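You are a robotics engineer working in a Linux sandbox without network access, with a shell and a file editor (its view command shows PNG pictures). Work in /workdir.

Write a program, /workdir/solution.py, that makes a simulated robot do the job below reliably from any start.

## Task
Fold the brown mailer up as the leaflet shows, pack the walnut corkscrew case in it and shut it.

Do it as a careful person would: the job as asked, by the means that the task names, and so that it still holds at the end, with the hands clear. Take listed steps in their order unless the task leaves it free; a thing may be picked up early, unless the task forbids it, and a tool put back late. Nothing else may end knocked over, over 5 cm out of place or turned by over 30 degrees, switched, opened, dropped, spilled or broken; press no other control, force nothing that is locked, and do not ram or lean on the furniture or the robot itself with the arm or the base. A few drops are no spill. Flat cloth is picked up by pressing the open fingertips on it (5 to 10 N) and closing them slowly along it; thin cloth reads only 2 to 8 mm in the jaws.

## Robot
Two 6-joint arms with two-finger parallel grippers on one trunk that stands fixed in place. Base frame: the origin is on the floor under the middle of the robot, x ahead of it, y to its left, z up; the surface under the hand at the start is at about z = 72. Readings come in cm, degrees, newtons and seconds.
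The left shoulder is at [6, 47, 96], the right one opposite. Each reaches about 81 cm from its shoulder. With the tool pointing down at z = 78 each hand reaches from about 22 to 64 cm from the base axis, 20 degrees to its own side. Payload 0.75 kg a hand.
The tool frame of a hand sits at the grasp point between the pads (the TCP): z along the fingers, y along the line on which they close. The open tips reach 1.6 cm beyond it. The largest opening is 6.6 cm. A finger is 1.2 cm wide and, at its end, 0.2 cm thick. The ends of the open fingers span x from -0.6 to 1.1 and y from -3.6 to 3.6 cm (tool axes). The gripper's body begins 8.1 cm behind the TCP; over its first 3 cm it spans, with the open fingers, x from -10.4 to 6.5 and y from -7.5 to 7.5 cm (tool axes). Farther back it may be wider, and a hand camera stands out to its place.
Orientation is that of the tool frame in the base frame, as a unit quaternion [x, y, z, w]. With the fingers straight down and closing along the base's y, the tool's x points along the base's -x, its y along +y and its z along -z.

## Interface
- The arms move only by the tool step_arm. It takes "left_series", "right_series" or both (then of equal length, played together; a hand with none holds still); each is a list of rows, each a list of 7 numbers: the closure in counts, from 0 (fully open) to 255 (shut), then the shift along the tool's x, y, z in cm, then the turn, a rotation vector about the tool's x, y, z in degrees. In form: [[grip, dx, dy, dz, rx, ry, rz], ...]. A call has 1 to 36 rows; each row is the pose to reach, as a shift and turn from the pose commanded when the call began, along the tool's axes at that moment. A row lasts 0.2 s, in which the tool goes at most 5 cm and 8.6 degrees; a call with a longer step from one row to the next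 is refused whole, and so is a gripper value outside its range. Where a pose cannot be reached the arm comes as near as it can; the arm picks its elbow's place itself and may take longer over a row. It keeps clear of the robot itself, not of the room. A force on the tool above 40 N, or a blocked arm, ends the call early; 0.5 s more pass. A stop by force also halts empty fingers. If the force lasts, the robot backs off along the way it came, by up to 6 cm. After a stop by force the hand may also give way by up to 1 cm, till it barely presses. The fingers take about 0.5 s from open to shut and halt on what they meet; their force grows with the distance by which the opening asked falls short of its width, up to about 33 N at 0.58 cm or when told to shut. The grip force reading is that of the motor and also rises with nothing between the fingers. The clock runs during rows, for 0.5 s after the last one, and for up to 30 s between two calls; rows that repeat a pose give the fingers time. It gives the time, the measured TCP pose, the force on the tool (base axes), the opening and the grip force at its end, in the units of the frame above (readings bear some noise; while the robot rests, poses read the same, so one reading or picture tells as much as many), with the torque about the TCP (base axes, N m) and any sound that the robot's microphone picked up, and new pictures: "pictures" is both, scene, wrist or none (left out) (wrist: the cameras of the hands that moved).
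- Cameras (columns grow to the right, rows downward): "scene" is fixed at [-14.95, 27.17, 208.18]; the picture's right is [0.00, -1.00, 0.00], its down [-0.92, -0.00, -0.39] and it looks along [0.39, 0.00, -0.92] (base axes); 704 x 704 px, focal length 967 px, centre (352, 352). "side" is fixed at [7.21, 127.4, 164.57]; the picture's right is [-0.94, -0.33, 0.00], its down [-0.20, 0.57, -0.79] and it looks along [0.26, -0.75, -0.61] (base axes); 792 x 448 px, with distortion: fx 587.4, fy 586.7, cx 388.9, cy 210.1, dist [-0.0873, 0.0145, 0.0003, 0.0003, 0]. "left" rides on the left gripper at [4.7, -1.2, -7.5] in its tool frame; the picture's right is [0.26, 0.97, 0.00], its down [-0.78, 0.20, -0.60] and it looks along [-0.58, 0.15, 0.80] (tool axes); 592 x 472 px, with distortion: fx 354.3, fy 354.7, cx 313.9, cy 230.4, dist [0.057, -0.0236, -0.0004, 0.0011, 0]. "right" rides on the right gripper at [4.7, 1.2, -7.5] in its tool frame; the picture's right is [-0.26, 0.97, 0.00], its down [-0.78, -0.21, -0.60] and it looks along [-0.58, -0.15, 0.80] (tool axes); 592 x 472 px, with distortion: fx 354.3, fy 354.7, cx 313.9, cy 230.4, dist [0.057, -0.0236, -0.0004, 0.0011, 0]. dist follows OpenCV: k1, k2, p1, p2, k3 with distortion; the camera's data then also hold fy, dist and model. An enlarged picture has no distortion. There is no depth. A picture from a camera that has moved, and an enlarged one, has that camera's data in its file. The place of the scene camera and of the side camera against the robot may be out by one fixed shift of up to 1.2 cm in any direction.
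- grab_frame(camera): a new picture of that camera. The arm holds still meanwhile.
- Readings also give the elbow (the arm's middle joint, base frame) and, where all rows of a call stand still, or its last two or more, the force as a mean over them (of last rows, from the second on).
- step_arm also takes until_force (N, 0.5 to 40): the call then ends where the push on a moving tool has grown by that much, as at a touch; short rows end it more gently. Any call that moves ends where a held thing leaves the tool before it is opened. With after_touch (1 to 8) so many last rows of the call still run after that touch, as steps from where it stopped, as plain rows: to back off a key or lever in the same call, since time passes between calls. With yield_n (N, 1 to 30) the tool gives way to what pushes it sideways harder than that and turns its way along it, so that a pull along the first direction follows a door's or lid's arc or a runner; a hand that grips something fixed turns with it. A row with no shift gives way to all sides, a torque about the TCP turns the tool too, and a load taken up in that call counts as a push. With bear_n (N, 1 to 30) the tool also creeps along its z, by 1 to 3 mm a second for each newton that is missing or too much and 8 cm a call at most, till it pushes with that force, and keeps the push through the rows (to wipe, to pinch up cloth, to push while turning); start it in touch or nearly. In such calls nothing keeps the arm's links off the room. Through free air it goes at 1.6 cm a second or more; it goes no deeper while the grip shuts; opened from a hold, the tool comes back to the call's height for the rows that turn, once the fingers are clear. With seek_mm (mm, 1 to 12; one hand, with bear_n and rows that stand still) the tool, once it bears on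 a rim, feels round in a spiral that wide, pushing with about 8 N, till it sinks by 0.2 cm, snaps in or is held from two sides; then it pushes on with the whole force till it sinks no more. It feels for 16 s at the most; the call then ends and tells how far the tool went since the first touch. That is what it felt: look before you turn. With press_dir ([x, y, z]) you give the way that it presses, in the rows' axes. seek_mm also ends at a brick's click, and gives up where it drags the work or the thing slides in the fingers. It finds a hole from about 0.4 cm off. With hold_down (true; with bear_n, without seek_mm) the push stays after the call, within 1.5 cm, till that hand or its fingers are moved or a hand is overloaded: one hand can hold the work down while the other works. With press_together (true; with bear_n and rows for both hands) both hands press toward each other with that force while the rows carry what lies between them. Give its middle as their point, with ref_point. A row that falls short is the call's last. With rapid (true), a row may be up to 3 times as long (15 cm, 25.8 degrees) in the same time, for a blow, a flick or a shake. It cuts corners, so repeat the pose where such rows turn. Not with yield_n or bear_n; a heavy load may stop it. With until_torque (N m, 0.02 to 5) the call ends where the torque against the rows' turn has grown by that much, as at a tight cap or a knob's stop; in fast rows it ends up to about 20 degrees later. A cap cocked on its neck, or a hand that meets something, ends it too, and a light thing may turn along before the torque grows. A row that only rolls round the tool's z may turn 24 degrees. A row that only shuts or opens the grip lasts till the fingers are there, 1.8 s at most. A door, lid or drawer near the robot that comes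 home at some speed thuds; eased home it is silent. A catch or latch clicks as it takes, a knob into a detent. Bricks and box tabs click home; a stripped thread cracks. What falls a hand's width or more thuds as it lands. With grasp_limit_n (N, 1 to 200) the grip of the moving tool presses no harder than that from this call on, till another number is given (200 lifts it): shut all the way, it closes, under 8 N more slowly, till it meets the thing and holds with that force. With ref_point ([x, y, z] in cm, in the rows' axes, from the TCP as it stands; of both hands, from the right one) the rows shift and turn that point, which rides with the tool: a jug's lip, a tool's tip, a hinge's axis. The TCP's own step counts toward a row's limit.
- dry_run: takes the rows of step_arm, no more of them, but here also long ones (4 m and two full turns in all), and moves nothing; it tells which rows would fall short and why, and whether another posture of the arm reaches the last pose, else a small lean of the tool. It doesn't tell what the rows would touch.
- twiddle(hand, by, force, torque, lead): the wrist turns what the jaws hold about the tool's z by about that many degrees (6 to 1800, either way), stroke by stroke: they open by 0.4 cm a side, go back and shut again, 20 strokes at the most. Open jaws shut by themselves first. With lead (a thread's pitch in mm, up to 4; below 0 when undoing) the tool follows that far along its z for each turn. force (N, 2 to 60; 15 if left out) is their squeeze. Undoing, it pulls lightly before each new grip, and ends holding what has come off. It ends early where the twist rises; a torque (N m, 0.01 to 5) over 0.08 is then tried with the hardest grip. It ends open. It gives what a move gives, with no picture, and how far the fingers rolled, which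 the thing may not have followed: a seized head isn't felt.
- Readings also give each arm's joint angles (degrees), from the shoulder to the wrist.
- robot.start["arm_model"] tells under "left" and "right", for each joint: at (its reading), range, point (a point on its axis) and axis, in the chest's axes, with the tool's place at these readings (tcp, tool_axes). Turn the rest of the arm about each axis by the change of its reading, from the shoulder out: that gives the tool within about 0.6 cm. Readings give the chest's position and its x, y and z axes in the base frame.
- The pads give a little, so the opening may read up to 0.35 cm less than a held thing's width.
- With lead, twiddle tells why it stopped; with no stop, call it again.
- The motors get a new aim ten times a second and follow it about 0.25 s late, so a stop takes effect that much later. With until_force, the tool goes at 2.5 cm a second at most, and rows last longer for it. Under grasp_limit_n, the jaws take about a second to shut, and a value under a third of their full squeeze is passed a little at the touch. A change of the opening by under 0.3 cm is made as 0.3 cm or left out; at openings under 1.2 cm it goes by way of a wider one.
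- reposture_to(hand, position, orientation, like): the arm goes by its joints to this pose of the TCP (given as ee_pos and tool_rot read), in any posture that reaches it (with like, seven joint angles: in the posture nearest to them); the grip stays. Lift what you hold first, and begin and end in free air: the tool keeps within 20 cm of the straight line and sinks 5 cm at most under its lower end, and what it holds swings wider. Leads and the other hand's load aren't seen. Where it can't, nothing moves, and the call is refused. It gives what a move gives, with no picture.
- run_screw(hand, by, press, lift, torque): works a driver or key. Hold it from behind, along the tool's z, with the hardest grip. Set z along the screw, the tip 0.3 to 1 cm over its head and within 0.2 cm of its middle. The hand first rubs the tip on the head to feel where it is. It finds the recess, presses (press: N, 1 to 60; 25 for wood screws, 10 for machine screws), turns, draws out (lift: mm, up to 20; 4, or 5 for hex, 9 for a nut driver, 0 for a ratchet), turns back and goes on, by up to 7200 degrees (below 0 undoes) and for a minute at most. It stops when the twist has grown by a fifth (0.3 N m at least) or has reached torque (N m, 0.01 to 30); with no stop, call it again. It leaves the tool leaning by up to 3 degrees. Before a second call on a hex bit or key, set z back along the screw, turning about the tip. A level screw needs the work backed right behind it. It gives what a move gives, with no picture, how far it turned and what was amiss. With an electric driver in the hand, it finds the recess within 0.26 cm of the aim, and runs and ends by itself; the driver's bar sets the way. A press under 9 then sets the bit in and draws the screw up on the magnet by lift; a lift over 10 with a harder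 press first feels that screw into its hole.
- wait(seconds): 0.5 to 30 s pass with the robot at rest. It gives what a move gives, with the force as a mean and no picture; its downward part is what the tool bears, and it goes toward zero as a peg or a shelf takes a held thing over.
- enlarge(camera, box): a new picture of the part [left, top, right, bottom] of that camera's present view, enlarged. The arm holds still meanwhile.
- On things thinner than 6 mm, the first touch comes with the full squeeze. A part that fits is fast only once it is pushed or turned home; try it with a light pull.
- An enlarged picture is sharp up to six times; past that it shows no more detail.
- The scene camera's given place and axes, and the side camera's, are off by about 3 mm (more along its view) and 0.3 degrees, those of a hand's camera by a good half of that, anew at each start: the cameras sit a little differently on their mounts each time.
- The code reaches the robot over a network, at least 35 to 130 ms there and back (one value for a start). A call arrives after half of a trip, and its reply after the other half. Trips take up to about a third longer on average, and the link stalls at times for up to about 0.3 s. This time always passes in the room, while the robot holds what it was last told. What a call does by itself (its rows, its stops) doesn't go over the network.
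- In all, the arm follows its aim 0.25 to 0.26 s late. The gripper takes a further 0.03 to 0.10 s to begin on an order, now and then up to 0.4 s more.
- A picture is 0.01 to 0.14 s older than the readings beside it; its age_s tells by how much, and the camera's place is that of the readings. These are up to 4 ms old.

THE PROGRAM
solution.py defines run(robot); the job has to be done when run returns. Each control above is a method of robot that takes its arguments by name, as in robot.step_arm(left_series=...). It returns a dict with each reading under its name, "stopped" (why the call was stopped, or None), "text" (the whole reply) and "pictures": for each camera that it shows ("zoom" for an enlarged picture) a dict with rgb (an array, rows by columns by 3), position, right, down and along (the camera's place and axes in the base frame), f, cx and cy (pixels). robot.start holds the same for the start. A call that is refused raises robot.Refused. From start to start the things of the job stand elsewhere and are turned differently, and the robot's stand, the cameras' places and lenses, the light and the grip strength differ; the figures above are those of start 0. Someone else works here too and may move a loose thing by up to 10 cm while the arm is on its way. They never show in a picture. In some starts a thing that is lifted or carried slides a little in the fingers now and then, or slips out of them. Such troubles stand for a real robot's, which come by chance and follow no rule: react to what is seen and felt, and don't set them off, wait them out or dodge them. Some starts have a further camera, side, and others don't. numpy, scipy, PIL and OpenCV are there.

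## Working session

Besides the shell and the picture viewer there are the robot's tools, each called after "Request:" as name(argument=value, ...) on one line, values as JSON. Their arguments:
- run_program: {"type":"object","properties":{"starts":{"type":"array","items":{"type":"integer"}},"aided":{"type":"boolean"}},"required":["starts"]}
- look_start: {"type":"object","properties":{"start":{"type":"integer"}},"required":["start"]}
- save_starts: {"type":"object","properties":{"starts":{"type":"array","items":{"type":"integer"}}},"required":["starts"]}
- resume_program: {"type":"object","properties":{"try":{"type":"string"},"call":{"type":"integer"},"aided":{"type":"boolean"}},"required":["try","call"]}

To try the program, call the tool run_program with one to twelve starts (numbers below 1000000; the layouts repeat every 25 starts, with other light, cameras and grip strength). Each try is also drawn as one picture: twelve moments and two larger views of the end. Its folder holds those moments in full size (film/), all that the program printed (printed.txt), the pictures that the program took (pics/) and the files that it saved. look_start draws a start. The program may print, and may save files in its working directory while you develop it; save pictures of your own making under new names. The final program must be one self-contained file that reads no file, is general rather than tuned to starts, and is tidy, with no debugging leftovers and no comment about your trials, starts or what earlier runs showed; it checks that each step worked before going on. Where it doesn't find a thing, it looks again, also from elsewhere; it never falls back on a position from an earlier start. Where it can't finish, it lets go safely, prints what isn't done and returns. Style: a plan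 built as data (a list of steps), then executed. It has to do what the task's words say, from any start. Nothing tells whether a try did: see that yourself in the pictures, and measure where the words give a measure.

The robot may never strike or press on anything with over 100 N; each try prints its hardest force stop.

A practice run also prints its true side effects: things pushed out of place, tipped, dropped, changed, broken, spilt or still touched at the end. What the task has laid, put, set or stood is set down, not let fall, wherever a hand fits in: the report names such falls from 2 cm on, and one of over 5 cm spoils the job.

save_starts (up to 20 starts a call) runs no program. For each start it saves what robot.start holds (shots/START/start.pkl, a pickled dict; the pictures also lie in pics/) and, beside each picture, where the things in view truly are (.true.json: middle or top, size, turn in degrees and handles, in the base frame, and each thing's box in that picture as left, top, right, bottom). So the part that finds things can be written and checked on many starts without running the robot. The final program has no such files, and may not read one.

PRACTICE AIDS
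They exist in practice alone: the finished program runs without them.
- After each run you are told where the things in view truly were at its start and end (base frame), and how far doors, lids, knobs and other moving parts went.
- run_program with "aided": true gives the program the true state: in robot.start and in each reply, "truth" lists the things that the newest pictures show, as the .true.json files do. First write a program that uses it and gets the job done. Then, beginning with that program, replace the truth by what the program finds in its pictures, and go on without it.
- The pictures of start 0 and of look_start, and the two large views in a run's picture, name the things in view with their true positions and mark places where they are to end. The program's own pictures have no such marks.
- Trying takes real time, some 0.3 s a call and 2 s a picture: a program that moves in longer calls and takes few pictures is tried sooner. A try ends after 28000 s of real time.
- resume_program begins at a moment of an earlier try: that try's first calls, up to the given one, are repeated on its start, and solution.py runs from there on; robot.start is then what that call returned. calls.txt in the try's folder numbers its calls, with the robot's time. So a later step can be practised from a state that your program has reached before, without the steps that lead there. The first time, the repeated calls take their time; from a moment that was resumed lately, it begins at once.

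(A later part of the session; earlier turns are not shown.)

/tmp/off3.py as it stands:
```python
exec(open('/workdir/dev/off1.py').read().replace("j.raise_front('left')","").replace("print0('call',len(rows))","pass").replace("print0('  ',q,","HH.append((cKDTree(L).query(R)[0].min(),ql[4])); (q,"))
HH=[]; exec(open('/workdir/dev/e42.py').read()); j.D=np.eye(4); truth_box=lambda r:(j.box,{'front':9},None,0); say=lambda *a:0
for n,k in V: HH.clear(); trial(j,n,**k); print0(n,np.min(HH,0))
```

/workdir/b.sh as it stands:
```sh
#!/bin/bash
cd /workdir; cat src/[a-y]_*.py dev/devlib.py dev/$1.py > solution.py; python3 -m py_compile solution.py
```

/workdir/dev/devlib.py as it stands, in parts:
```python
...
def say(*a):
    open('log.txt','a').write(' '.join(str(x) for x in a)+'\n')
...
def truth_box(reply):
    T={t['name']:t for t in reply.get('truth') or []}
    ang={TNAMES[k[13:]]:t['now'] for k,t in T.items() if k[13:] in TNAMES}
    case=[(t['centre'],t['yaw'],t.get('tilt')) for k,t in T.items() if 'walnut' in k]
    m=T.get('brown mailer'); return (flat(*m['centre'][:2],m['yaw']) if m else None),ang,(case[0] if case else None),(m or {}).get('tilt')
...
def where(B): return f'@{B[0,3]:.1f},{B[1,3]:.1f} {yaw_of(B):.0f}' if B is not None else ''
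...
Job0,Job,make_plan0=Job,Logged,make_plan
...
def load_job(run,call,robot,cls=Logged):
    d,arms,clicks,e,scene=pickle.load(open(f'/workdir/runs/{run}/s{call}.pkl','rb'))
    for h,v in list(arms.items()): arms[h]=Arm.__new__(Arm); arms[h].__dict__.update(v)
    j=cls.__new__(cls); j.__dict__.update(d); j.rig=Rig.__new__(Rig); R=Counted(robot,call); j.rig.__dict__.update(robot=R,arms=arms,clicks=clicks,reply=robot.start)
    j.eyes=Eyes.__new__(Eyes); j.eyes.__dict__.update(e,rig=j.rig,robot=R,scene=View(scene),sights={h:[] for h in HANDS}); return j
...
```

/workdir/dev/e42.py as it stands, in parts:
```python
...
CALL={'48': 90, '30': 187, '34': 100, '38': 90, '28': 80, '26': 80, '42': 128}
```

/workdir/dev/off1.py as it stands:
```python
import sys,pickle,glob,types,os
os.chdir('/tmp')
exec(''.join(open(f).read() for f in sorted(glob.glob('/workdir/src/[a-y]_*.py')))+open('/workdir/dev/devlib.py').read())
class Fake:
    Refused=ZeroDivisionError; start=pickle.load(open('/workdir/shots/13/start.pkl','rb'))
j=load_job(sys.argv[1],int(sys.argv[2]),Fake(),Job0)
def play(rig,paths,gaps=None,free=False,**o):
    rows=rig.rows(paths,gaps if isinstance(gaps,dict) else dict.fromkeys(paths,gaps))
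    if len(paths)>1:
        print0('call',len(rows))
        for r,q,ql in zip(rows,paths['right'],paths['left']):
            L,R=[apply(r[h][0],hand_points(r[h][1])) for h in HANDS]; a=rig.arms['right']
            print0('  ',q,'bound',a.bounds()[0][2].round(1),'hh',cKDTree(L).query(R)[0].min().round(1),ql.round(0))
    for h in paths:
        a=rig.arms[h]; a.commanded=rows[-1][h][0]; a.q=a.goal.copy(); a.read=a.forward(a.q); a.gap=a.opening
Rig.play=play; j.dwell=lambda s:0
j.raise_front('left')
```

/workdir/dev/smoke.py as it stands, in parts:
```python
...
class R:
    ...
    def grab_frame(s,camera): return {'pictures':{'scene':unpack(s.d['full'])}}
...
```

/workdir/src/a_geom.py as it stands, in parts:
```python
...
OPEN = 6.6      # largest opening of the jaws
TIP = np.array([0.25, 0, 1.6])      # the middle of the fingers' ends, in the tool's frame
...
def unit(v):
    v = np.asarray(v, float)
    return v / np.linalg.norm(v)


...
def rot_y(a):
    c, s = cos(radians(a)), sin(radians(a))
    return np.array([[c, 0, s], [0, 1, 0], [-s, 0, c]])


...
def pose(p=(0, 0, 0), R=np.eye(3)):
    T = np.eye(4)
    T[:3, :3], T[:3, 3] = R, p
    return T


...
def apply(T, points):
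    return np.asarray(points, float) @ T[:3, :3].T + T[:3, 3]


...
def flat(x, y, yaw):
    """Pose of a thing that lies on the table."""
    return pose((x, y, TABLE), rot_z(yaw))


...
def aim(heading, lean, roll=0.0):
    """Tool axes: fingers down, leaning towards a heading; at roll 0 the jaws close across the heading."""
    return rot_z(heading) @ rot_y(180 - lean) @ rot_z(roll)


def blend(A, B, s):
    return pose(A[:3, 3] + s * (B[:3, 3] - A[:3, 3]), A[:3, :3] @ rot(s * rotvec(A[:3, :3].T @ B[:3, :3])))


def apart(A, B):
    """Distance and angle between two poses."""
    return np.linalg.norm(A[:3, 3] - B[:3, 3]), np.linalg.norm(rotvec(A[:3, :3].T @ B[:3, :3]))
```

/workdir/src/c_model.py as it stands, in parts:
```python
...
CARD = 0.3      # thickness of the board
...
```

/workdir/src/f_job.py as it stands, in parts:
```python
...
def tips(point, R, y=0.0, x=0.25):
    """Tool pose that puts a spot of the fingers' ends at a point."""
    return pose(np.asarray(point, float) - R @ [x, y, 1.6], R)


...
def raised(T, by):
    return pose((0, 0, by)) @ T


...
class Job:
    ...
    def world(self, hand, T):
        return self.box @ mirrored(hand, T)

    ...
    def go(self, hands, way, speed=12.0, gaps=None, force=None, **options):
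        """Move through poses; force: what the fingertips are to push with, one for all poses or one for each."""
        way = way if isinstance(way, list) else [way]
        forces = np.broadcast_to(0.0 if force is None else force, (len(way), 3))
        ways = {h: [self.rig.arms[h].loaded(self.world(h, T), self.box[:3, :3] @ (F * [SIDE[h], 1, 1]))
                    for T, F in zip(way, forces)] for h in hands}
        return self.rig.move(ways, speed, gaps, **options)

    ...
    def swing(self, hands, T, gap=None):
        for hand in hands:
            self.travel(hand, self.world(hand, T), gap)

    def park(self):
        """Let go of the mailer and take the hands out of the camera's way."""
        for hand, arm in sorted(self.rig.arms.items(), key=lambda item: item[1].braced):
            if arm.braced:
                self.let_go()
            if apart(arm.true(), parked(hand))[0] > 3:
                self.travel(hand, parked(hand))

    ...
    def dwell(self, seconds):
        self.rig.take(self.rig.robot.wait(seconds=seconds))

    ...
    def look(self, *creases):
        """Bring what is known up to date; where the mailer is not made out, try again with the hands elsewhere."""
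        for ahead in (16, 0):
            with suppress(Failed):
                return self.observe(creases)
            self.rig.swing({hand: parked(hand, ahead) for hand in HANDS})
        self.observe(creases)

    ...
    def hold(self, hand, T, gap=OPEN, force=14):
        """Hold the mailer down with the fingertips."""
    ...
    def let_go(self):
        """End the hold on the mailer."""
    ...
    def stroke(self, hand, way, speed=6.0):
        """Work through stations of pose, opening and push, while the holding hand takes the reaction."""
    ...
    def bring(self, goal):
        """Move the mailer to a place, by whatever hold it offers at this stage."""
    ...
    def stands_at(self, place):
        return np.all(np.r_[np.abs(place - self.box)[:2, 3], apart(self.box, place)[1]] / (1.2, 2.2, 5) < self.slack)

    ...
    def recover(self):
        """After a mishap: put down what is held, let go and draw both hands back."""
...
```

```bash
cd /workdir; grep -v '=>' runs/079_start48/log.txt | cut -c1-130 | sort -s -k1,1
```

```text
      TXT stopped in row 16 (right hand): the force on the tool passed its limit at 40 N (the readings are from after the stop); t
      TXT stopped in row 6 (right hand): the force on the tool passed its limit at 40 N (the readings are from after the stop); th
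fast BAD (0.3,3.1,1.1)0 @39.2,3.4 -95
fast BAD (0.2,3.2,1.3)0 @39.1,4.2 -94
fast BAD (0.4,3.0,1.2)0 @39.8,4.8 -100
fast BAD (0.4,3.0,0.9)1 @39.2,4.3 -95
h74 OK  (0.1,0.5,-0.3)8 (0.1,0.5,-0.5)8 (0.2,0.3,-0.4)9 @38.6,3.1 -92
h74 BAD (-0.1,0.5,-0.1)10 (0.4,2.8,0.9)-0 @38.8,4.0 -93
h74 BAD (-0.3,0.5,-0.1)8 (0.1,2.8,1.1)-0 @39.4,4.5 -97
h74 BAD (0.1,0.4,-0.4)7 (0.4,2.5,0.8)-0 @38.9,4.2 -94
h74N12 BAD (0.4,1.1,-0.3)6 (0.8,3.8,1.0)0 @39.1,3.3 -95
h74N12 FAIL stopped in row 6 (right hand): the force on the tool passed 
h74N12 BAD (0.2,0.7,-0.3)7 (0.7,3.8,1.1)0 @39.0,4.0 -93
h74N12 BAD (0.2,1.1,-0.1)6 (0.4,3.8,1.5)0 @39.8,4.7 -100
h74N12 BAD (0.1,0.6,-0.4)7 (0.1,0.6,-0.3)9 (0.9,3.7,0.9)0 @39.1,4.2 -95
lean FAIL stopped in row 16 (right hand): the force on the tool passed
lean BAD (0.3,0.5,-0.1)9 (0.8,3.0,0.9)-0 @38.8,4.0 -92
lean BAD (0.3,0.6,-0.2)9 (0.8,3.1,1.0)0 @39.3,4.5 -97
lean BAD (0.2,0.5,-0.3)8 (1.0,2.6,0.4)0 @38.9,4.2 -93
old OK  (0.1,0.5,-0.2)9 (0.2,0.6,-0.2)10 (0.3,0.5,-0.2)11 @38.4,3.1 -91
old OK  (-0.0,0.4,-0.2)9 (0.1,0.5,-0.3)9 (0.2,0.4,-0.2)10 @38.6,4.0 -92
old OK  (0.2,0.5,-0.4)7 (0.3,0.6,-0.4)8 (0.5,0.5,-0.4)9 @39.1,4.4 -95
old OK  (0.2,0.5,-0.3)9 (0.2,0.5,-0.5)9 (0.4,0.5,-0.4)10 @38.7,4.1 -92
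rev BAD (0.5,3.4,1.0)0 @39.1,3.4 -95
rev BAD (0.5,3.2,1.0)0 @39.0,4.2 -94
rev BAD (0.6,3.2,1.3)0 @39.6,4.8 -100
rev BAD (0.1,0.2,-0.6)5 (0.8,3.3,0.9)-0 @39.4,4.4 -97
revrock OK  (0.2,0.2,-0.5)-0t3 (0.2,0.3,0.0)1t5 (0.0,0.2,-0.1)1t5 @39.2,3.4 -95
revrock BAD (0.0,2.6,1.0)-0 @39.0,4.4 -94
revrock OK  (0.1,0.3,-0.2)0t4 (0.1,0.4,0.2)2t5 (-0.1,0.3,0.0)2t5 @39.8,4.9 -100
revrock OK  (0.0,0.3,-0.4)-0t3 (0.0,0.3,0.1)1t5 (-0.1,0.2,-0.2)1t4 @39.5,4.5 -97
```

```bash
cd /workdir && ls v pics | head -60 | tr '\n' ' '; ls runs/00[1-4]*/ runs/00[1-4]*/pics | head -60 | tr '\n' ' '
```

```text
pics:  v: R.pkl a.png b.png b005_start0.png b005_start18.png c.png m0.png m1.png runs/003_start0/: calls.txt film film.png pics printed.txt solution.py  runs/003_start0/pics: 000_left.json 000_left.png 000_right.json 000_right.png 000_scene.json 000_scene.png 000_side.json 000_side.png 001_zoom.json 001_zoom.png 002_zoom.json 002_zoom.png 003_zoom.json 003_zoom.png 004_zoom.json 004_zoom.png 005_zoom.json 005_zoom.png 006_zoom.json 006_zoom.png 007_zoom.json 007_zoom.png 008_zoom.json 008_zoom.png 009_zoom.json 009_zoom.png 010_zoom.json 010_zoom.png  runs/004_start0/: calls.txt film film.png log.pkl pics printed.txt solution.py  runs/004_start0/pics: 000_left.json 000_left.png 000_right.json 000_right.png 000_scene.json 000_scene.png 000_side.json 000_side.png 005_zoom.json 005_zoom.png 008_zoom.json 008_zoom.png 
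```

```bash
cd /workdir && python3 - <<'E'
import cv2,numpy as np,glob
fs=sorted(glob.glob('runs/003_start0/pics/0*_zoom.png')); ims=[cv2.resize(cv2.imread(f),(200,200),interpolation=cv2.INTER_AREA) for f in fs]
cv2.imwrite('v/a.png',np.vstack([np.hstack(ims[:5]),np.hstack(ims[5:10])]))
E
```

```text
(no output)
```

View /workdir/v/a.png

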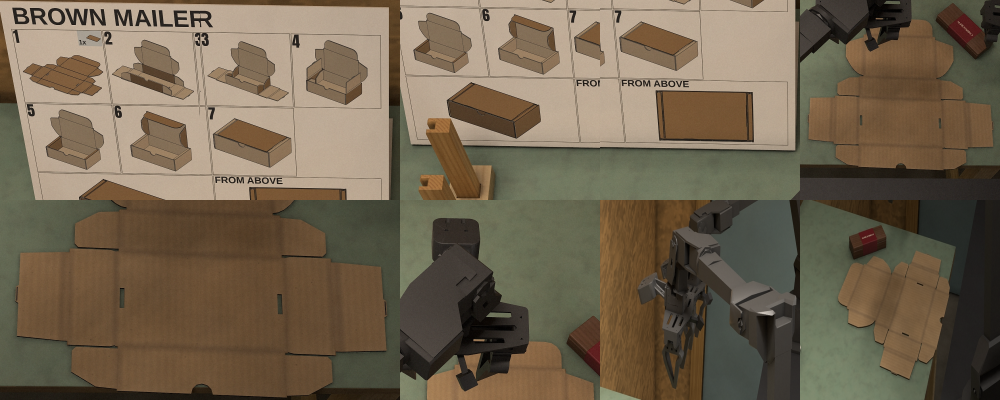

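```bash
cd /workdir && cat > dev/e43.py <<'E'
A,Bc=.85,-.3
def trial(self,name,seq,N=9,side=0.2,X=6):
    """seq: (corner, tilt, heading, lean, lift, up) ; the first is the catch"""
    hand='left'; B=truth_box(self.rig.reply)[0]; self.box=self.D@B
    level=tips((1.2,4.5,CARD),aim(180,37,180),x=-0.3)
    if self.holder and apart(self.holder[1],self.world('right',level))[0]>1.2: self.let_go()
    if not self.holder: self.note=lambda *a:0; self.hold('right',level,force=13)
    push=N*unit([side,1,0]); c,t,h,l,_,_=seq[0]; T=tips((X,-9.95,0),rot_y(t)@aim(h,l,90),-3.3,c); out=[]
    outside = pose(-0.8 * unit(push)) @ T
    self.swing((hand,), raised(outside, 7), OPEN); self.go((hand,), raised(outside, 0.5), 9, free=True)
    way = [(outside, OPEN, (0, 0, -5))] + [(P, OPEN, s * push - [0, 0, down]) for P, s, down in ((outside, 0.3, 3), (outside, 0.7, 3), (T, 0.7, 3), (T, 1, 3), (T, 1, 3))]
    for k,(c,t,h,l,z,up) in enumerate(seq):
        p=apply(T,(c,-3.3,1.6)); R=rot_y(t)@aim(h,l,90); T1=tips(p+(0,0,z),R,-3.3,c); u0=way[-1][2][2] if way else u0
        way+=[(blend(T,T1,s),OPEN,push+(0,0,u0+s*(up-u0))) for s in np.linspace(0,1,5 if apart(T,T1)[1]>1 or z>.3 else 3)[1:]]; T=T1; u0=up
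        self.stroke(hand,way,2.5); way=[]; e=apply(self.here(hand),TIP)-apply(T,TIP); F=truth_box(self.rig.reply)
        out.append(f"({e[0]:.1f},{e[1]:.1f},{e[2]:.1f}){F[1].get('front',0):.0f}"); ok=e[1]<1.5
        if not ok: break
    say(name,'OK ' if ok and F[1]['front']>4 else 'BAD',*out,where(truth_box(self.rig.reply)[0]))
    here=self.here(hand); self.stroke(hand,[(pose((0,-1,0))@T if ok else raised(here,1),OPEN,(0,0,0)),(pose((0,-1,3))@T,OPEN,(0,0,0))],6)
V=[('low',dict(side=.1,seq=[(A,0,81,5.5,0,-2),(Bc,20,81,5.5,0,-1),(A,20,98,6.5,0.05,1.5),(A,18,98,6.5,.5,4)])),
   ('low2',dict(side=.1,seq=[(A,0,81,5.5,0.05,0),(A,18,81,5.5,.5,2),(A,18,98,6.5,0,2),(A,18,98,6.5,.4,4)])),
   ('lowsm',dict(side=.1,N=7.5,seq=[(A,0,84,5,0,-2),(Bc,20,84,5,0,-1),(A,20,98,6.5,0.05,1.5),(A,18,98,6.5,.5,4)])),
   ('small',dict(N=7.5,seq=[(A,0,84,4.5,.8,3),(A,16,84,4.5,.16,3),(A,16,97,5.5,0,4)])),
   ('old',dict(seq=[(A,0,81,5.5,1,4),(A,16,81,5.5,.16,4),(A,16,97,5.5,0,4)]))]
def run(robot):
    s=os.getcwd().split('start')[1]; j=load_job('077_start'+s,CALL[s],robot); j.rig.robot.grab_frame(camera='scene')
    for rep in range(5):
        j.dwell(.5)
        for name,k in V[rep:]+V[:rep]:
            try: trial(j,name,X=(6,5.6,6.5,5.8,6.2)[rep],**k)
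            except Failed as e: say(name,'FAIL',str(e)[:60]); Job0.recover(j)
        j.park(); j.look()
        if not j.stands_at(flat(37.8,max(4.5,j.edge+19),-90)): j.bring(flat(37.8,max(4.5,j.edge+19),-90)); j.park(); j.look()
E
tail -1 dev/e42.py >> dev/e43.py; ./b.sh e43; sed 's/e42/e43/' /tmp/off3.py > /tmp/off4.py; python3 /tmp/off4.py 077_start30 187
```

```text
low [ 2.47 40.13]
low2 [ 2.49 40.13]
lowsm [ 2.34 40.31]
small [ 2.67 40.8 ]
old [ 2.82 40.42]
```

Request:
resume_program(try="077_start30", call=187, aided=true)

```text
start 30: the program ran to its end; ended at 813 s after 256 calls; force stops 5, the hardest at 40 N; side effects: none; picture: runs/080_start30/film.png
truly, at the start (base frame, cm): brown mailer middle [26.6, 11.9, 72.1], turned -83.0 degrees; walnut corkscrew case middle [42.8, -10.9, 73.4], turned 38.0 degrees; brown mailer inside top [27.0, 11.9, 72.3], turned -83.0 degrees; brown mailer left lid wing middle [40.3, 23.1, 72.1], turned to 0.0 degrees (shut 90.0, open 0.0); brown mailer left back ear middle [32.6, 23.4, 72.1], turned to 0.0 degrees (shut 90.0, open 0.0); brown mailer lid middle [41.4, 13.7, 72.1], turned to -0.0 degrees (shut 90.0, open 0.0); brown mailer left outer wall middle [25.2, 23.0, 72.1], turned to -0.0 degrees (shut 90.0, open 0.0); brown mailer left wall top middle [24.8, 25.7, 72.1], turned to -0.0 degrees (shut 90.0, open 0.0); brown mailer back wall middle [34.1, 12.8, 72.1], turned to -0.0 degrees (shut 90.0, open 0.0); brown mailer left inner wall middle [24.5, 28.4, 72.1], turned to 0.0 degrees (shut 90.0, open 0.0); brown mailer tuck flap middle [48.4, 14.6, 72.1], turned to 0.0 degrees (shut 90.0, open 0.0); brown mailer left front ear middle [17.9, 21.5, 72.1], turned to -0.0 degrees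 (shut 90.0, open 0.0); brown mailer right lid wing middle [42.7, 4.4, 72.1], turned to 0.0 degrees (shut 90.0, open 0.0); brown mailer right back ear middle [35.3, 2.2, 72.1], turned to 0.0 degrees (shut 90.0, open 0.0); brown mailer front wall middle [19.1, 10.9, 72.1], turned to 0.0 degrees (shut 90.0, open 0.0); mailer leaflet middle [64.2, 45.6, 85.3], turned -93.0 degrees
truly, at the end (base frame, cm): brown mailer middle [38.0, 4.5, 72.2], turned -92.0 degrees; walnut corkscrew case middle [60.9, -18.9, 73.4], turned 0.0 degrees; brown mailer inside top [38.4, 4.5, 72.3], turned -92.0 degrees; brown mailer left inner wall middle [38.4, 21.1, 72.2], turned to -0.0 degrees (shut 90.0, open 0.0); brown mailer left wall top middle [38.4, 18.5, 72.2], turned to 0.6 degrees (shut 90.0, open 0.0); brown mailer left front ear middle [30.9, 15.4, 72.2], turned to 0.1 degrees (shut 90.0, open 0.0); brown mailer left outer wall middle [38.3, 15.7, 72.2], turned to -0.0 degrees (shut 90.0, open 0.0); grooved oak batten middle [43.0, 59.0, 81.1], turned -90.0 degrees; brown mailer right inner wall middle [37.6, -12.1, 72.2], turned to -0.0 degrees (shut 90.0, open 0.0); brown mailer left back ear middle [45.7, 15.0, 72.2], turned to 0.5 degrees (shut 90.0, open 0.0); brown mailer right wall top middle [37.6, -9.5, 72.2], turned to 0.5 degrees (shut 90.0, open 0.0); grooved oak batten middle [50.0, 59.0, 81.1], turned -90.0 degrees; oval beech biscuit middle [29.3, 61.6, 73.7], turned -90.0 degrees; oval beech biscuit middle [24.9, 61.6, 73.7], turned -90.0 degrees; brown mailer right front ear middle [30.3, -6.0, 72.2], turned to 0.6 degrees (shut 90.0, open 0.0); oval beech biscuit middle [33.7, 61.6, 73.7], turned -90.0 degrees
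truly, parts that move: brown mailer left lid wing turns from 90 (shut) to 0 (open) degrees: 0 at the start, 0 to 0.3 on the way, 0.3 at the end; brown mailer left back ear turns from 90 (shut) to 0 (open) degrees: 0 at the start, 0 to 0.6 on the way, 0.5 at the end; brown mailer lid turns from 90 (shut) to 0 (open) degrees: -0 at the start, -0 to 0.1 on the way, 0 at the end; brown mailer left outer wall turns from 90 (shut) to 0 (open) degrees: -0 at the start, -0.1 to 0.3 on the way, -0 at the end; brown mailer left wall top turns from 90 (shut) to 0 (open) degrees: -0 at the start, -0 to 1.4 on the way, 0.6 at the end; brown mailer back wall turns from 90 (shut) to 0 (open) degrees: -0 at the start, -0 to 0.5 on the way, -0 at the end; brown mailer left inner wall turns from 90 (shut) to 0 (open) degrees: 0 at the start, 0 to 0 on the way, -0 at the end; brown mailer tuck flap turns from 90 (shut) to 0 (open) degrees: 0 at the start, 0 to 0 on the way, -0 at the end
```

```bash
cd /workdir; grep -v '=>' runs/080_start30/log.txt | cut -c1-130 | sort -s -k1,1
```

```text
low OK  (-0.5,0.1,0.2)-0 (-0.3,0.1,0.1)4 (-0.1,0.1,0.0)5 (0.2,0.5,-0.3)6 @37.8,4.4 -92
low OK  (-0.1,0.1,0.1)-0 (0.0,0.2,0.1)4 (0.2,0.1,-0.0)4 (0.4,0.4,-0.4)5 @38.9,4.6 -98
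low OK  (-0.4,0.1,0.1)-0 (-0.2,0.2,0.1)4 (0.0,0.2,0.0)5 (0.4,0.6,-0.4)5 @39.0,4.9 -101
low OK  (-0.2,0.1,0.1)-0 (-0.0,0.2,0.1)4 (0.1,0.1,0.0)5 (0.4,0.6,-0.3)7 @38.6,4.3 -96
low OK  (-0.1,0.1,0.1)-0 (0.1,0.2,0.1)4 (0.2,0.1,0.0)5 (0.5,0.6,-0.4)6 @38.5,4.5 -97
low2 OK  (-0.1,0.3,0.1)-0 (0.1,0.4,-0.1)4 (0.2,0.3,-0.1)4 (0.2,0.3,-0.4)6 @38.1,4.3 -93
low2 OK  (-0.2,0.2,0.1)0 (-0.0,0.2,-0.1)4 (0.1,0.1,-0.1)4 (0.0,0.3,-0.3)6 @38.0,4.2 -93
low2 OK  (-0.3,0.3,0.1)-0 (-0.1,0.4,-0.1)4 (0.1,0.4,-0.1)4 (0.3,0.6,-0.4)5 @39.4,5.0 -103
low2 OK  (-0.0,0.1,0.1)0 (0.1,0.2,-0.1)4 (0.2,0.1,-0.1)4 (0.3,0.2,-0.5)5 @38.8,4.3 -97
low2 OK  (-0.2,0.2,0.1)-0 (-0.0,0.3,-0.1)4 (0.1,0.2,-0.1)4 (0.2,0.3,-0.5)5 @38.8,4.6 -98
lowsm OK  (-0.2,0.1,0.1)0 (-0.1,0.2,0.1)4 (-0.0,0.1,0.0)5 (0.2,0.4,-0.3)7 @38.4,4.4 -95
lowsm OK  (-0.1,0.0,0.1)-0 (-0.0,0.1,0.1)4 (0.1,-0.0,0.0)4 (0.2,0.2,-0.4)6 @38.2,4.2 -94
lowsm OK  (-0.2,-0.0,0.1)-0 (-0.1,0.0,0.1)4 (0.0,-0.0,-0.0)4 (0.4,0.4,-0.4)5 @38.0,4.5 -95
lowsm OK  (-0.1,0.1,0.1)-0 (-0.0,0.1,0.1)4 (0.1,0.0,-0.0)4 (0.3,0.3,-0.5)5 @39.0,4.4 -98
lowsm OK  (-0.4,0.2,0.4)-0 (-0.7,0.1,0.1)2 (-0.3,0.2,0.0)1 (-0.0,0.5,-0.1)6 @39.1,4.7 -101
old OK  (0.3,0.6,-0.2)8 (0.4,0.7,-0.3)7 (0.6,0.7,-0.2)8 @39.1,4.7 -100
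old OK  (0.1,0.3,-0.5)6 (0.2,0.4,-0.6)6 (0.4,0.4,-0.5)7 @38.6,4.5 -97
old OK  (0.1,0.5,-0.3)6 (0.2,0.5,-0.4)7 (0.4,0.6,-0.3)7 @38.6,4.8 -99
old OK  (0.3,0.3,-0.3)7 (0.3,0.4,-0.5)7 (0.5,0.4,-0.4)8 @38.2,4.2 -94
old OK  (0.2,0.3,-0.2)8 (0.3,0.3,-0.3)8 (0.4,0.4,-0.2)9 @38.0,4.5 -95
small OK  (-0.2,0.1,-0.4)4 (-0.1,0.1,-0.4)5 (0.3,0.4,-0.5)4 @38.7,4.5 -97
small OK  (0.0,0.1,-0.5)2 (0.2,0.1,-0.6)3 (0.4,0.2,-0.5)5 @38.4,4.4 -95
small OK  (-0.0,0.2,-0.5)4 (0.0,0.2,-0.5)5 (0.3,0.2,-0.4)6 @38.2,4.6 -96
small OK  (0.0,0.1,-0.2)6 (0.1,0.1,-0.4)5 (0.4,0.2,-0.4)5 @37.9,4.2 -92
small OK  (0.1,0.3,-0.2)6 (0.2,0.4,-0.3)6 (0.6,0.7,-0.3)5 @39.6,4.9 -104
```

```bash
cd /workdir; wc -l src/*; cat b.sh g.sh f.sh; cat src/a_geom.py src/b_arm.py
```

```text
   97 src/a_geom.py
  244 src/b_arm.py
   53 src/c_model.py
   86 src/c_room.py
  157 src/d_see.py
  271 src/d_track.py
  134 src/e_eyes.py
  760 src/f_job.py
   81 src/g_plan.py
 1883 total
#!/bin/bash
cd /workdir; cat src/[a-y]_*.py dev/devlib.py dev/$1.py > solution.py; python3 -m py_compile solution.py
#!/bin/bash
# g.sh run [regex]: one line a step
cd /workdir; cut -c1-150 runs/$1/log.txt | sed 's/^ *//; s/ wall=[0-9]*//; s/ *$//; s/  */ /g' | tr '\n' '|' | sed 's/|# /\n# /g' | grep -E "${2:-.}" | cut -c1-${W:-700}; echo
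#!/bin/bash
cd /workdir; ./b.sh none; a=("$@"); n=$(( (${#a[@]}+1)/2 )); python3 dev/fake2.py ${a[@]:0:$n} > /tmp/f1.txt 2>&1 & python3 dev/fake2.py ${a[@]:$n} > /tmp/f2.txt 2>&1; wait
cat /tmp/f1.txt /tmp/f2.txt | grep -v "^ *\^\|^ *~\|left \[\]\|Traceback" | cut -c1-150 | tr '\n' '|' | sed 's/|start/\nstart/g; s/  */ /g'; echo
import re
from collections import Counter, namedtuple
from contextlib import suppress
from functools import partial
from math import acos, atan2, cos, degrees, hypot, radians, sin

import cv2
import numpy as np
from scipy.ndimage import map_coordinates
from scipy.optimize import least_squares
from scipy.spatial import cKDTree
from scipy.spatial.transform import Rotation

TABLE = 72.0
OPEN = 6.6      # largest opening of the jaws
TIP = np.array([0.25, 0, 1.6])      # the middle of the fingers' ends, in the tool's frame
CASE = (12.5, 4.8, 2.8)
HANDS = ("left", "right")
SIDE = {"left": -1, "right": 1}


class Failed(Exception):
    """A step did not work and cannot be made good."""


# ---------------------------------------------------------------- geometry

def unit(v):
    v = np.asarray(v, float)
    return v / np.linalg.norm(v)


def wrap(a, period=360.0):
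    return (a + period / 2) % period - period / 2


def rot(vec):
    """Rotation matrix of a rotation vector in degrees."""
    return cv2.Rodrigues(np.radians(np.asarray(vec, float)))[0]


def rotvec(R):
    return np.degrees(Rotation.from_matrix(R).as_rotvec())


def rot_y(a):
    c, s = cos(radians(a)), sin(radians(a))
    return np.array([[c, 0, s], [0, 1, 0], [-s, 0, c]])


def rot_z(a):
    c, s = cos(radians(a)), sin(radians(a))
    return np.array([[c, -s, 0], [s, c, 0], [0, 0, 1]])


def pose(p=(0, 0, 0), R=np.eye(3)):
    T = np.eye(4)
    T[:3, :3], T[:3, 3] = R, p
    return T


def inv(T):
    return pose(-T[:3, :3].T @ T[:3, 3], T[:3, :3].T)


def apply(T, points):
    return np.asarray(points, float) @ T[:3, :3].T + T[:3, 3]


def nudge(x):
    """Pose of a shift and a rotation vector."""
    return pose(x[:3], rot(x[3:6]))


def flat(x, y, yaw):
    """Pose of a thing that lies on the table."""
    return pose((x, y, TABLE), rot_z(yaw))


def yaw_of(T):
    return degrees(atan2(T[1, 0], T[0, 0]))


def aim(heading, lean, roll=0.0):
    """Tool axes: fingers down, leaning towards a heading; at roll 0 the jaws close across the heading."""
    return rot_z(heading) @ rot_y(180 - lean) @ rot_z(roll)


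def blend(A, B, s):
    return pose(A[:3, 3] + s * (B[:3, 3] - A[:3, 3]), A[:3, :3] @ rot(s * rotvec(A[:3, :3].T @ B[:3, :3])))


def apart(A, B):
    """Distance and angle between two poses."""
    return np.linalg.norm(A[:3, 3] - B[:3, 3]), np.linalg.norm(rotvec(A[:3, :3].T @ B[:3, :3]))


# ---------------------------------------------------------------- the arms

STIFFNESS = 100 * np.array([70, 300, 260, 20, 40, 15])      # of the joints, in N cm for each radian


class Arm:
    """Kinematics of one arm, with the errors of its readings."""

    load = np.zeros((0, 3))     # points of what the hand carries, in the tool's frame

    def __init__(self, hand, start):
        model = start["arm_model"][hand]
        point = np.array(model["point"]) + start["chest position"]
        self.hand, self.side = hand, SIDE[hand]
        self.shoulder = point[1]
        upper = point[3] - point[1]
        self.upper = np.linalg.norm(upper)
        self.crook = degrees(acos(upper[2] / self.upper)) * np.sign(upper[0]) - model["at"][1]
        self.fore = np.linalg.norm(point[5] - point[3])
        self.tool = np.linalg.norm(np.array(model["tcp"]) + start["chest position"] - point[5])
        self.range = np.delete(model["range"], 2, 0) + [2.0, -2.0]
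        self.offset = np.zeros(6)       # true joint angles less the readings
        self.shift = np.zeros(3)        # true place of the shoulder less the nominal one
        self.mount = np.zeros(6)        # error of the hand camera's mount
        self.take(start)
        self.commanded = self.read.copy()
        self.goal = self.q.copy()       # readings that the last move aimed at
        self.drag = np.zeros(6)         # the way that each joint last moved
        self.lag = np.array([0.11, 0.65, 0.43, 0.16, 0.23, 0.16])   # degrees by which friction holds each joint back
        self.sag = np.array([0, 0.03, -0.04, 0, 0.08, 0])           # degrees by which each rests off its command
        self.opening = OPEN             # the opening last asked for
        self.braced = False             # while the hand holds the work down, its joints are not led anew

    def take(self, reply):
        self.read = pose(reply[self.hand + "_ee_pos"], Rotation.from_quat(reply[self.hand + "_tool_rot"]).as_matrix())
        self.q = np.delete(reply[self.hand + "_joint angles"], 2).astype(float)
        self.gap = reply[self.hand + "_finger_gap"]
        self.force = np.array(reply[self.hand + "_wrist_force"])

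    def links(self, q):
        """Elbow, wrist and tool pose at nominal joint angles."""
        waist = rot_z(self.side * q[0])
        fore = waist @ rot_y(q[1] + q[2])
        R = fore @ rot_z(self.side * q[3]) @ rot_y(q[4]) @ rot_z(self.side * q[5])
        elbow = self.shoulder + self.upper * (waist @ rot_y(q[1] + self.crook))[:, 2]
        wrist = elbow + self.fore * fore[:, 2]
        return elbow, wrist, pose(wrist + self.tool * R[:, 2], R)

    def forward(self, q):
        return self.links(q)[2]

    def true_at(self, q, read=None):
        """Where the tool truly is at these readings."""
        T = pose(self.shift) @ self.forward(q + self.offset)
        return T if read is None else T @ inv(self.forward(q)) @ read

    def true(self):
        return self.true_at(self.q, self.read)

    def loaded(self, T, force):
        """The pose to ask for so that the fingertips, held at T, push with a force."""
        q = self.reach(T)
        tip = apply(T, TIP)
        levers = np.array([apply(self.true_at(q + 0.01 * e), TIP) - tip for e in np.eye(6)]) / radians(0.01)
        return self.true_at(q + np.degrees(levers @ force / STIFFNESS))

    def lead(self, q):
        """Joint angles to ask for so that the arm comes to rest at q; the shoulder's share grows with the reach."""
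        _, wrist, T = self.links(q)
        extra = (np.linalg.norm(((wrist + T[:3, 3]) / 2 - self.shoulder)[:2]) - 35) * np.eye(6)[1]
        return q + (self.lag + 0.0105 * extra) * self.drag - self.sag - 0.028 * extra

    def learn(self):
        """Put the miss at the end of a move through free air down to friction and sag."""
        q = self.solve(self.true())
        if q is not None and abs(self.q[4]) > 12:
            miss = np.clip(q - self.goal, -0.8, 0.8)
            self.sag = self.sag + 0.5 * miss
            self.lag = np.clip(self.lag - 0.08 * miss * self.drag, 0.05, 1.3)

    def joints(self, T):
        """Readings at which the tool is truly at T or stretched towards it, whatever the joints' ranges."""
        w = T[:3, 3] - self.tool * T[:3, 2] - self.shoulder - self.shift
        d = np.clip(np.linalg.norm(w), 12, self.upper + self.fore - 0.1)
        heading, drop = degrees(atan2(w[1], w[0])), degrees(atan2(hypot(w[0], w[1]), w[2]))
        lift = drop - degrees(acos((self.upper ** 2 + d * d - self.fore ** 2) / (2 * self.upper * d))) - self.crook
        fore = drop + degrees(acos((self.fore ** 2 + d * d - self.upper ** 2) / (2 * self.fore * d)))
        M = (rot_z(heading) @ rot_y(fore)).T @ T[:3, :3]
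        return np.array([self.side * heading, lift, fore - lift, self.side * degrees(atan2(M[1, 2], M[0, 2])),
                         degrees(acos(np.clip(M[2, 2], -1, 1))), self.side * degrees(atan2(M[2, 1], -M[2, 0]))]) - self.offset

    def bounds(self):
        """The joints' ranges, short of a straight elbow."""
        low, high = self.range.T.copy()
        low[2] = self.crook + 19 - self.offset[2]
        return low, high

    def solve(self, T):
        """Readings at which the tool is truly at T, or None where it is out of reach."""
        q, (low, high) = self.joints(T), self.bounds()
        return q if np.all(q > low) and np.all(q < high) else None

    def reach(self, T):
        """Readings for a pose; at the end of the arm's range the hand leans a little about its fingertips."""
        def miss(q):
            E = inv(T) @ self.true_at(q)
            return np.r_[100 * (apply(E, TIP) - TIP), rotvec(E[:3, :3])]

        q = self.solve(T)
        if q is None:
            fit = least_squares(miss, np.clip(self.joints(T), *self.bounds()), bounds=self.bounds(), max_nfev=30)
            q = fit.x
            if np.linalg.norm(fit.fun) > 12:
                raise Failed(f"the {self.hand} hand cannot reach {np.round(T[:3, 3], 1)}")
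        return q


class Rig:
    """Both arms."""

    clicks = 0      # how many have been heard

    def __init__(self, robot):
        self.robot = robot
        self.arms = {h: Arm(h, robot.start) for h in HANDS}
        self.reply = robot.start

    def take(self, reply):
        self.reply = reply
        self.clicks += "click" in reply["text"]
        for arm in self.arms.values():
            arm.take(reply)
        return reply

    def swing_path(self, hand, corners):
        """Joint readings, one set a row, along straight lines in joint space."""
        arm = self.arms[hand]
        path = [arm.goal]
        for q in corners:
            start = path[-1]
            fine = [arm.forward(start + s * (q - start)) for s in np.linspace(0, 1, 13)]
            far, turn = 12 * np.max([apart(A, B) for A, B in zip(fine, fine[1:])], 0)
            n = max(2, int(np.ceil(max(far / 4.2, turn / 7.2, np.abs(q - start).max() / 10))))
            path += [start + (q - start) * i / n for i in range(1, n + 1)]
        return path[1:]

    @staticmethod
    def bridge(start, row):
        """As many rows as it takes to get from poses to a row."""
        n = 1 + int(max(np.max(np.divide(apart(start[h], T), (4.9, 8.4))) for h, (T, _) in row.items()))
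        return [{h: (blend(start[h], T, (k + 1) / n), gap) for h, (T, gap) in row.items()} for k in range(n)]

    def rows(self, paths, gaps):
        """For each row and hand the pose to command and the opening; each joint is led by its friction."""
        n = max(len(p) for p in paths.values())
        rows = [{h: (self.arms[h].commanded, self.arms[h].opening) for h in paths}]
        for i in range(n):
            last, row = rows[-1], {}
            for hand, path in paths.items():
                arm, q = self.arms[hand], path[min(i, len(path) - 1)]
                if not arm.braced:
                    arm.drag = np.clip(arm.drag + (q - arm.goal) / 0.15, -1, 1)
                if gaps.get(hand) is not None:
                    arm.opening = float(np.clip(np.broadcast_to(gaps[hand], n)[i], 0, OPEN))
                arm.goal = q
                row[hand] = arm.forward(arm.lead(q)), arm.opening
            rows += self.bridge({h: T for h, (T, _) in last.items()}, row)
        return rows[1:]

    def play(self, paths, gaps=None, free=False, **options):
        """Play joint paths together; gaps gives the jaws' opening row by row."""
        rows = self.rows(paths, gaps if isinstance(gaps, dict) else dict.fromkeys(paths, gaps))
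        while rows:
            series = {}
            for hand in paths:
                arm, part = self.arms[hand], [row[hand] for row in rows[:36]]
                steps = [(inv(arm.commanded) @ T, gap) for T, gap in part]
                series[hand + "_series"] = [[round(255 * (1 - gap / OPEN)), *map(float, T[:3, 3]), *map(float, rotvec(T[:3, :3]))]
                                            for T, gap in steps]
                arm.commanded = part[-1][0]
            self.take(self.robot.step_arm(**series, **options))
            why = self.cut_short()
            if "left the tool" in why and not any(len(self.arms[h].load) for h in paths):
                done = int(re.search(r"row (\d+)", why).group(1))
                for hand in paths:
                    self.arms[hand].commanded = self.arms[hand].read
                rows = self.bridge({h: self.arms[h].read for h in paths}, rows[done - 1]) + rows[done:]
                continue
            if why:
                for hand in paths:
                    arm = self.arms[hand]
                    arm.goal, arm.commanded, arm.drag = arm.q.copy(), arm.read.copy(), np.zeros(6)
                raise Failed(why)
            rows = rows[36:]
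        for hand in paths if free else ():
            self.arms[hand].learn()
        return True

    def move(self, ways, speed=12.0, gaps=None, spin=32.0, **options):
        """Move the hands together along straight lines through true poses; gaps: one opening, or one for each pose."""
        ways = {h: [self.arms[h].true_at(self.arms[h].goal)] + (w if isinstance(w, list) else [w]) for h, w in ways.items()}
        gaps = gaps if isinstance(gaps, dict) else dict.fromkeys(ways, gaps)
        stages = {h: np.r_[self.arms[h].opening, g] for h, g in gaps.items() if np.ndim(g)}
        paths, openings = {h: [self.arms[h].goal] for h in ways}, {h: [] for h in stages}
        for k in range(1, len(ways[min(ways)])):
            far, turn = np.max([apart(w[k - 1], w[k]) for w in ways.values()], 0)
            shut = max([abs(s[k] - s[k - 1]) for s in stages.values()], default=0)
            n = max(1, int(np.ceil(max(far / speed, turn / spin, shut / speed) / 0.2 - 0.05)))
            for hand, way in ways.items():
                for i in range(1, n + 1):
                    paths[hand].append(self.arms[hand].reach(blend(way[k - 1], way[k], i / n)))
            for hand, s in stages.items():
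                openings[hand] += list(np.linspace(s[k - 1], s[k], n + 1)[1:])
        return self.play({h: p[1:] for h, p in paths.items()}, {**gaps, **openings}, **options)

    def swing(self, goals, gap=None):
        """Move the hands through free air to true poses."""
        return self.play({h: self.swing_path(h, [self.arms[h].reach(T)]) for h, T in goals.items()}, gap, free=True)

    def rest(self, hands, rows=1, gap=None, **options):
        return self.play({h: [self.arms[h].goal] * rows for h in hands}, gap, **options)

    def withdraw(self, hand, back):
        """From wherever a hand has been stopped, open it a little and draw it up, and back by a share of that."""
        arm = self.arms[hand]
        grip, up = round(255 * (1 - min(arm.gap + 1.5, OPEN) / OPEN)), arm.commanded[2, :3]
        relief = inv(arm.commanded) @ arm.read
        rows = [[grip, *map(float, relief[:3, 3] + s * (up - [0, 0, back])), 0, 0, 0] for s in (0, 0, 0, 0.3, 0.7, 1.5, 2.5, 3.5, 4.5)]
        self.take(self.robot.step_arm(**{hand + "_series": rows}, grasp_limit_n=200))
        arm.commanded = arm.read.copy() if self.cut_short() else arm.commanded @ pose(rows[-1][1:4])
        arm.goal, arm.drag, arm.opening = arm.q.copy(), np.zeros(6), OPEN * (1 - grip / 255)
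        return not self.cut_short()

    def cut_short(self):
        return self.reply["stopped"] or ("a pose was out of reach" if "out of reach" in self.reply["text"] else "")

    def settle(self, hand):
        """Make the robot's commanded pose that of the last move again."""
        arm = self.arms[hand]
        turn = Rotation.from_matrix(arm.commanded[:3, :3]).as_quat()
        self.take(self.robot.reposture_to(hand=hand, position=arm.commanded[:3, 3].tolist(), orientation=turn.tolist(),
                                          like=np.insert(arm.goal, 2, 0).tolist()))
```

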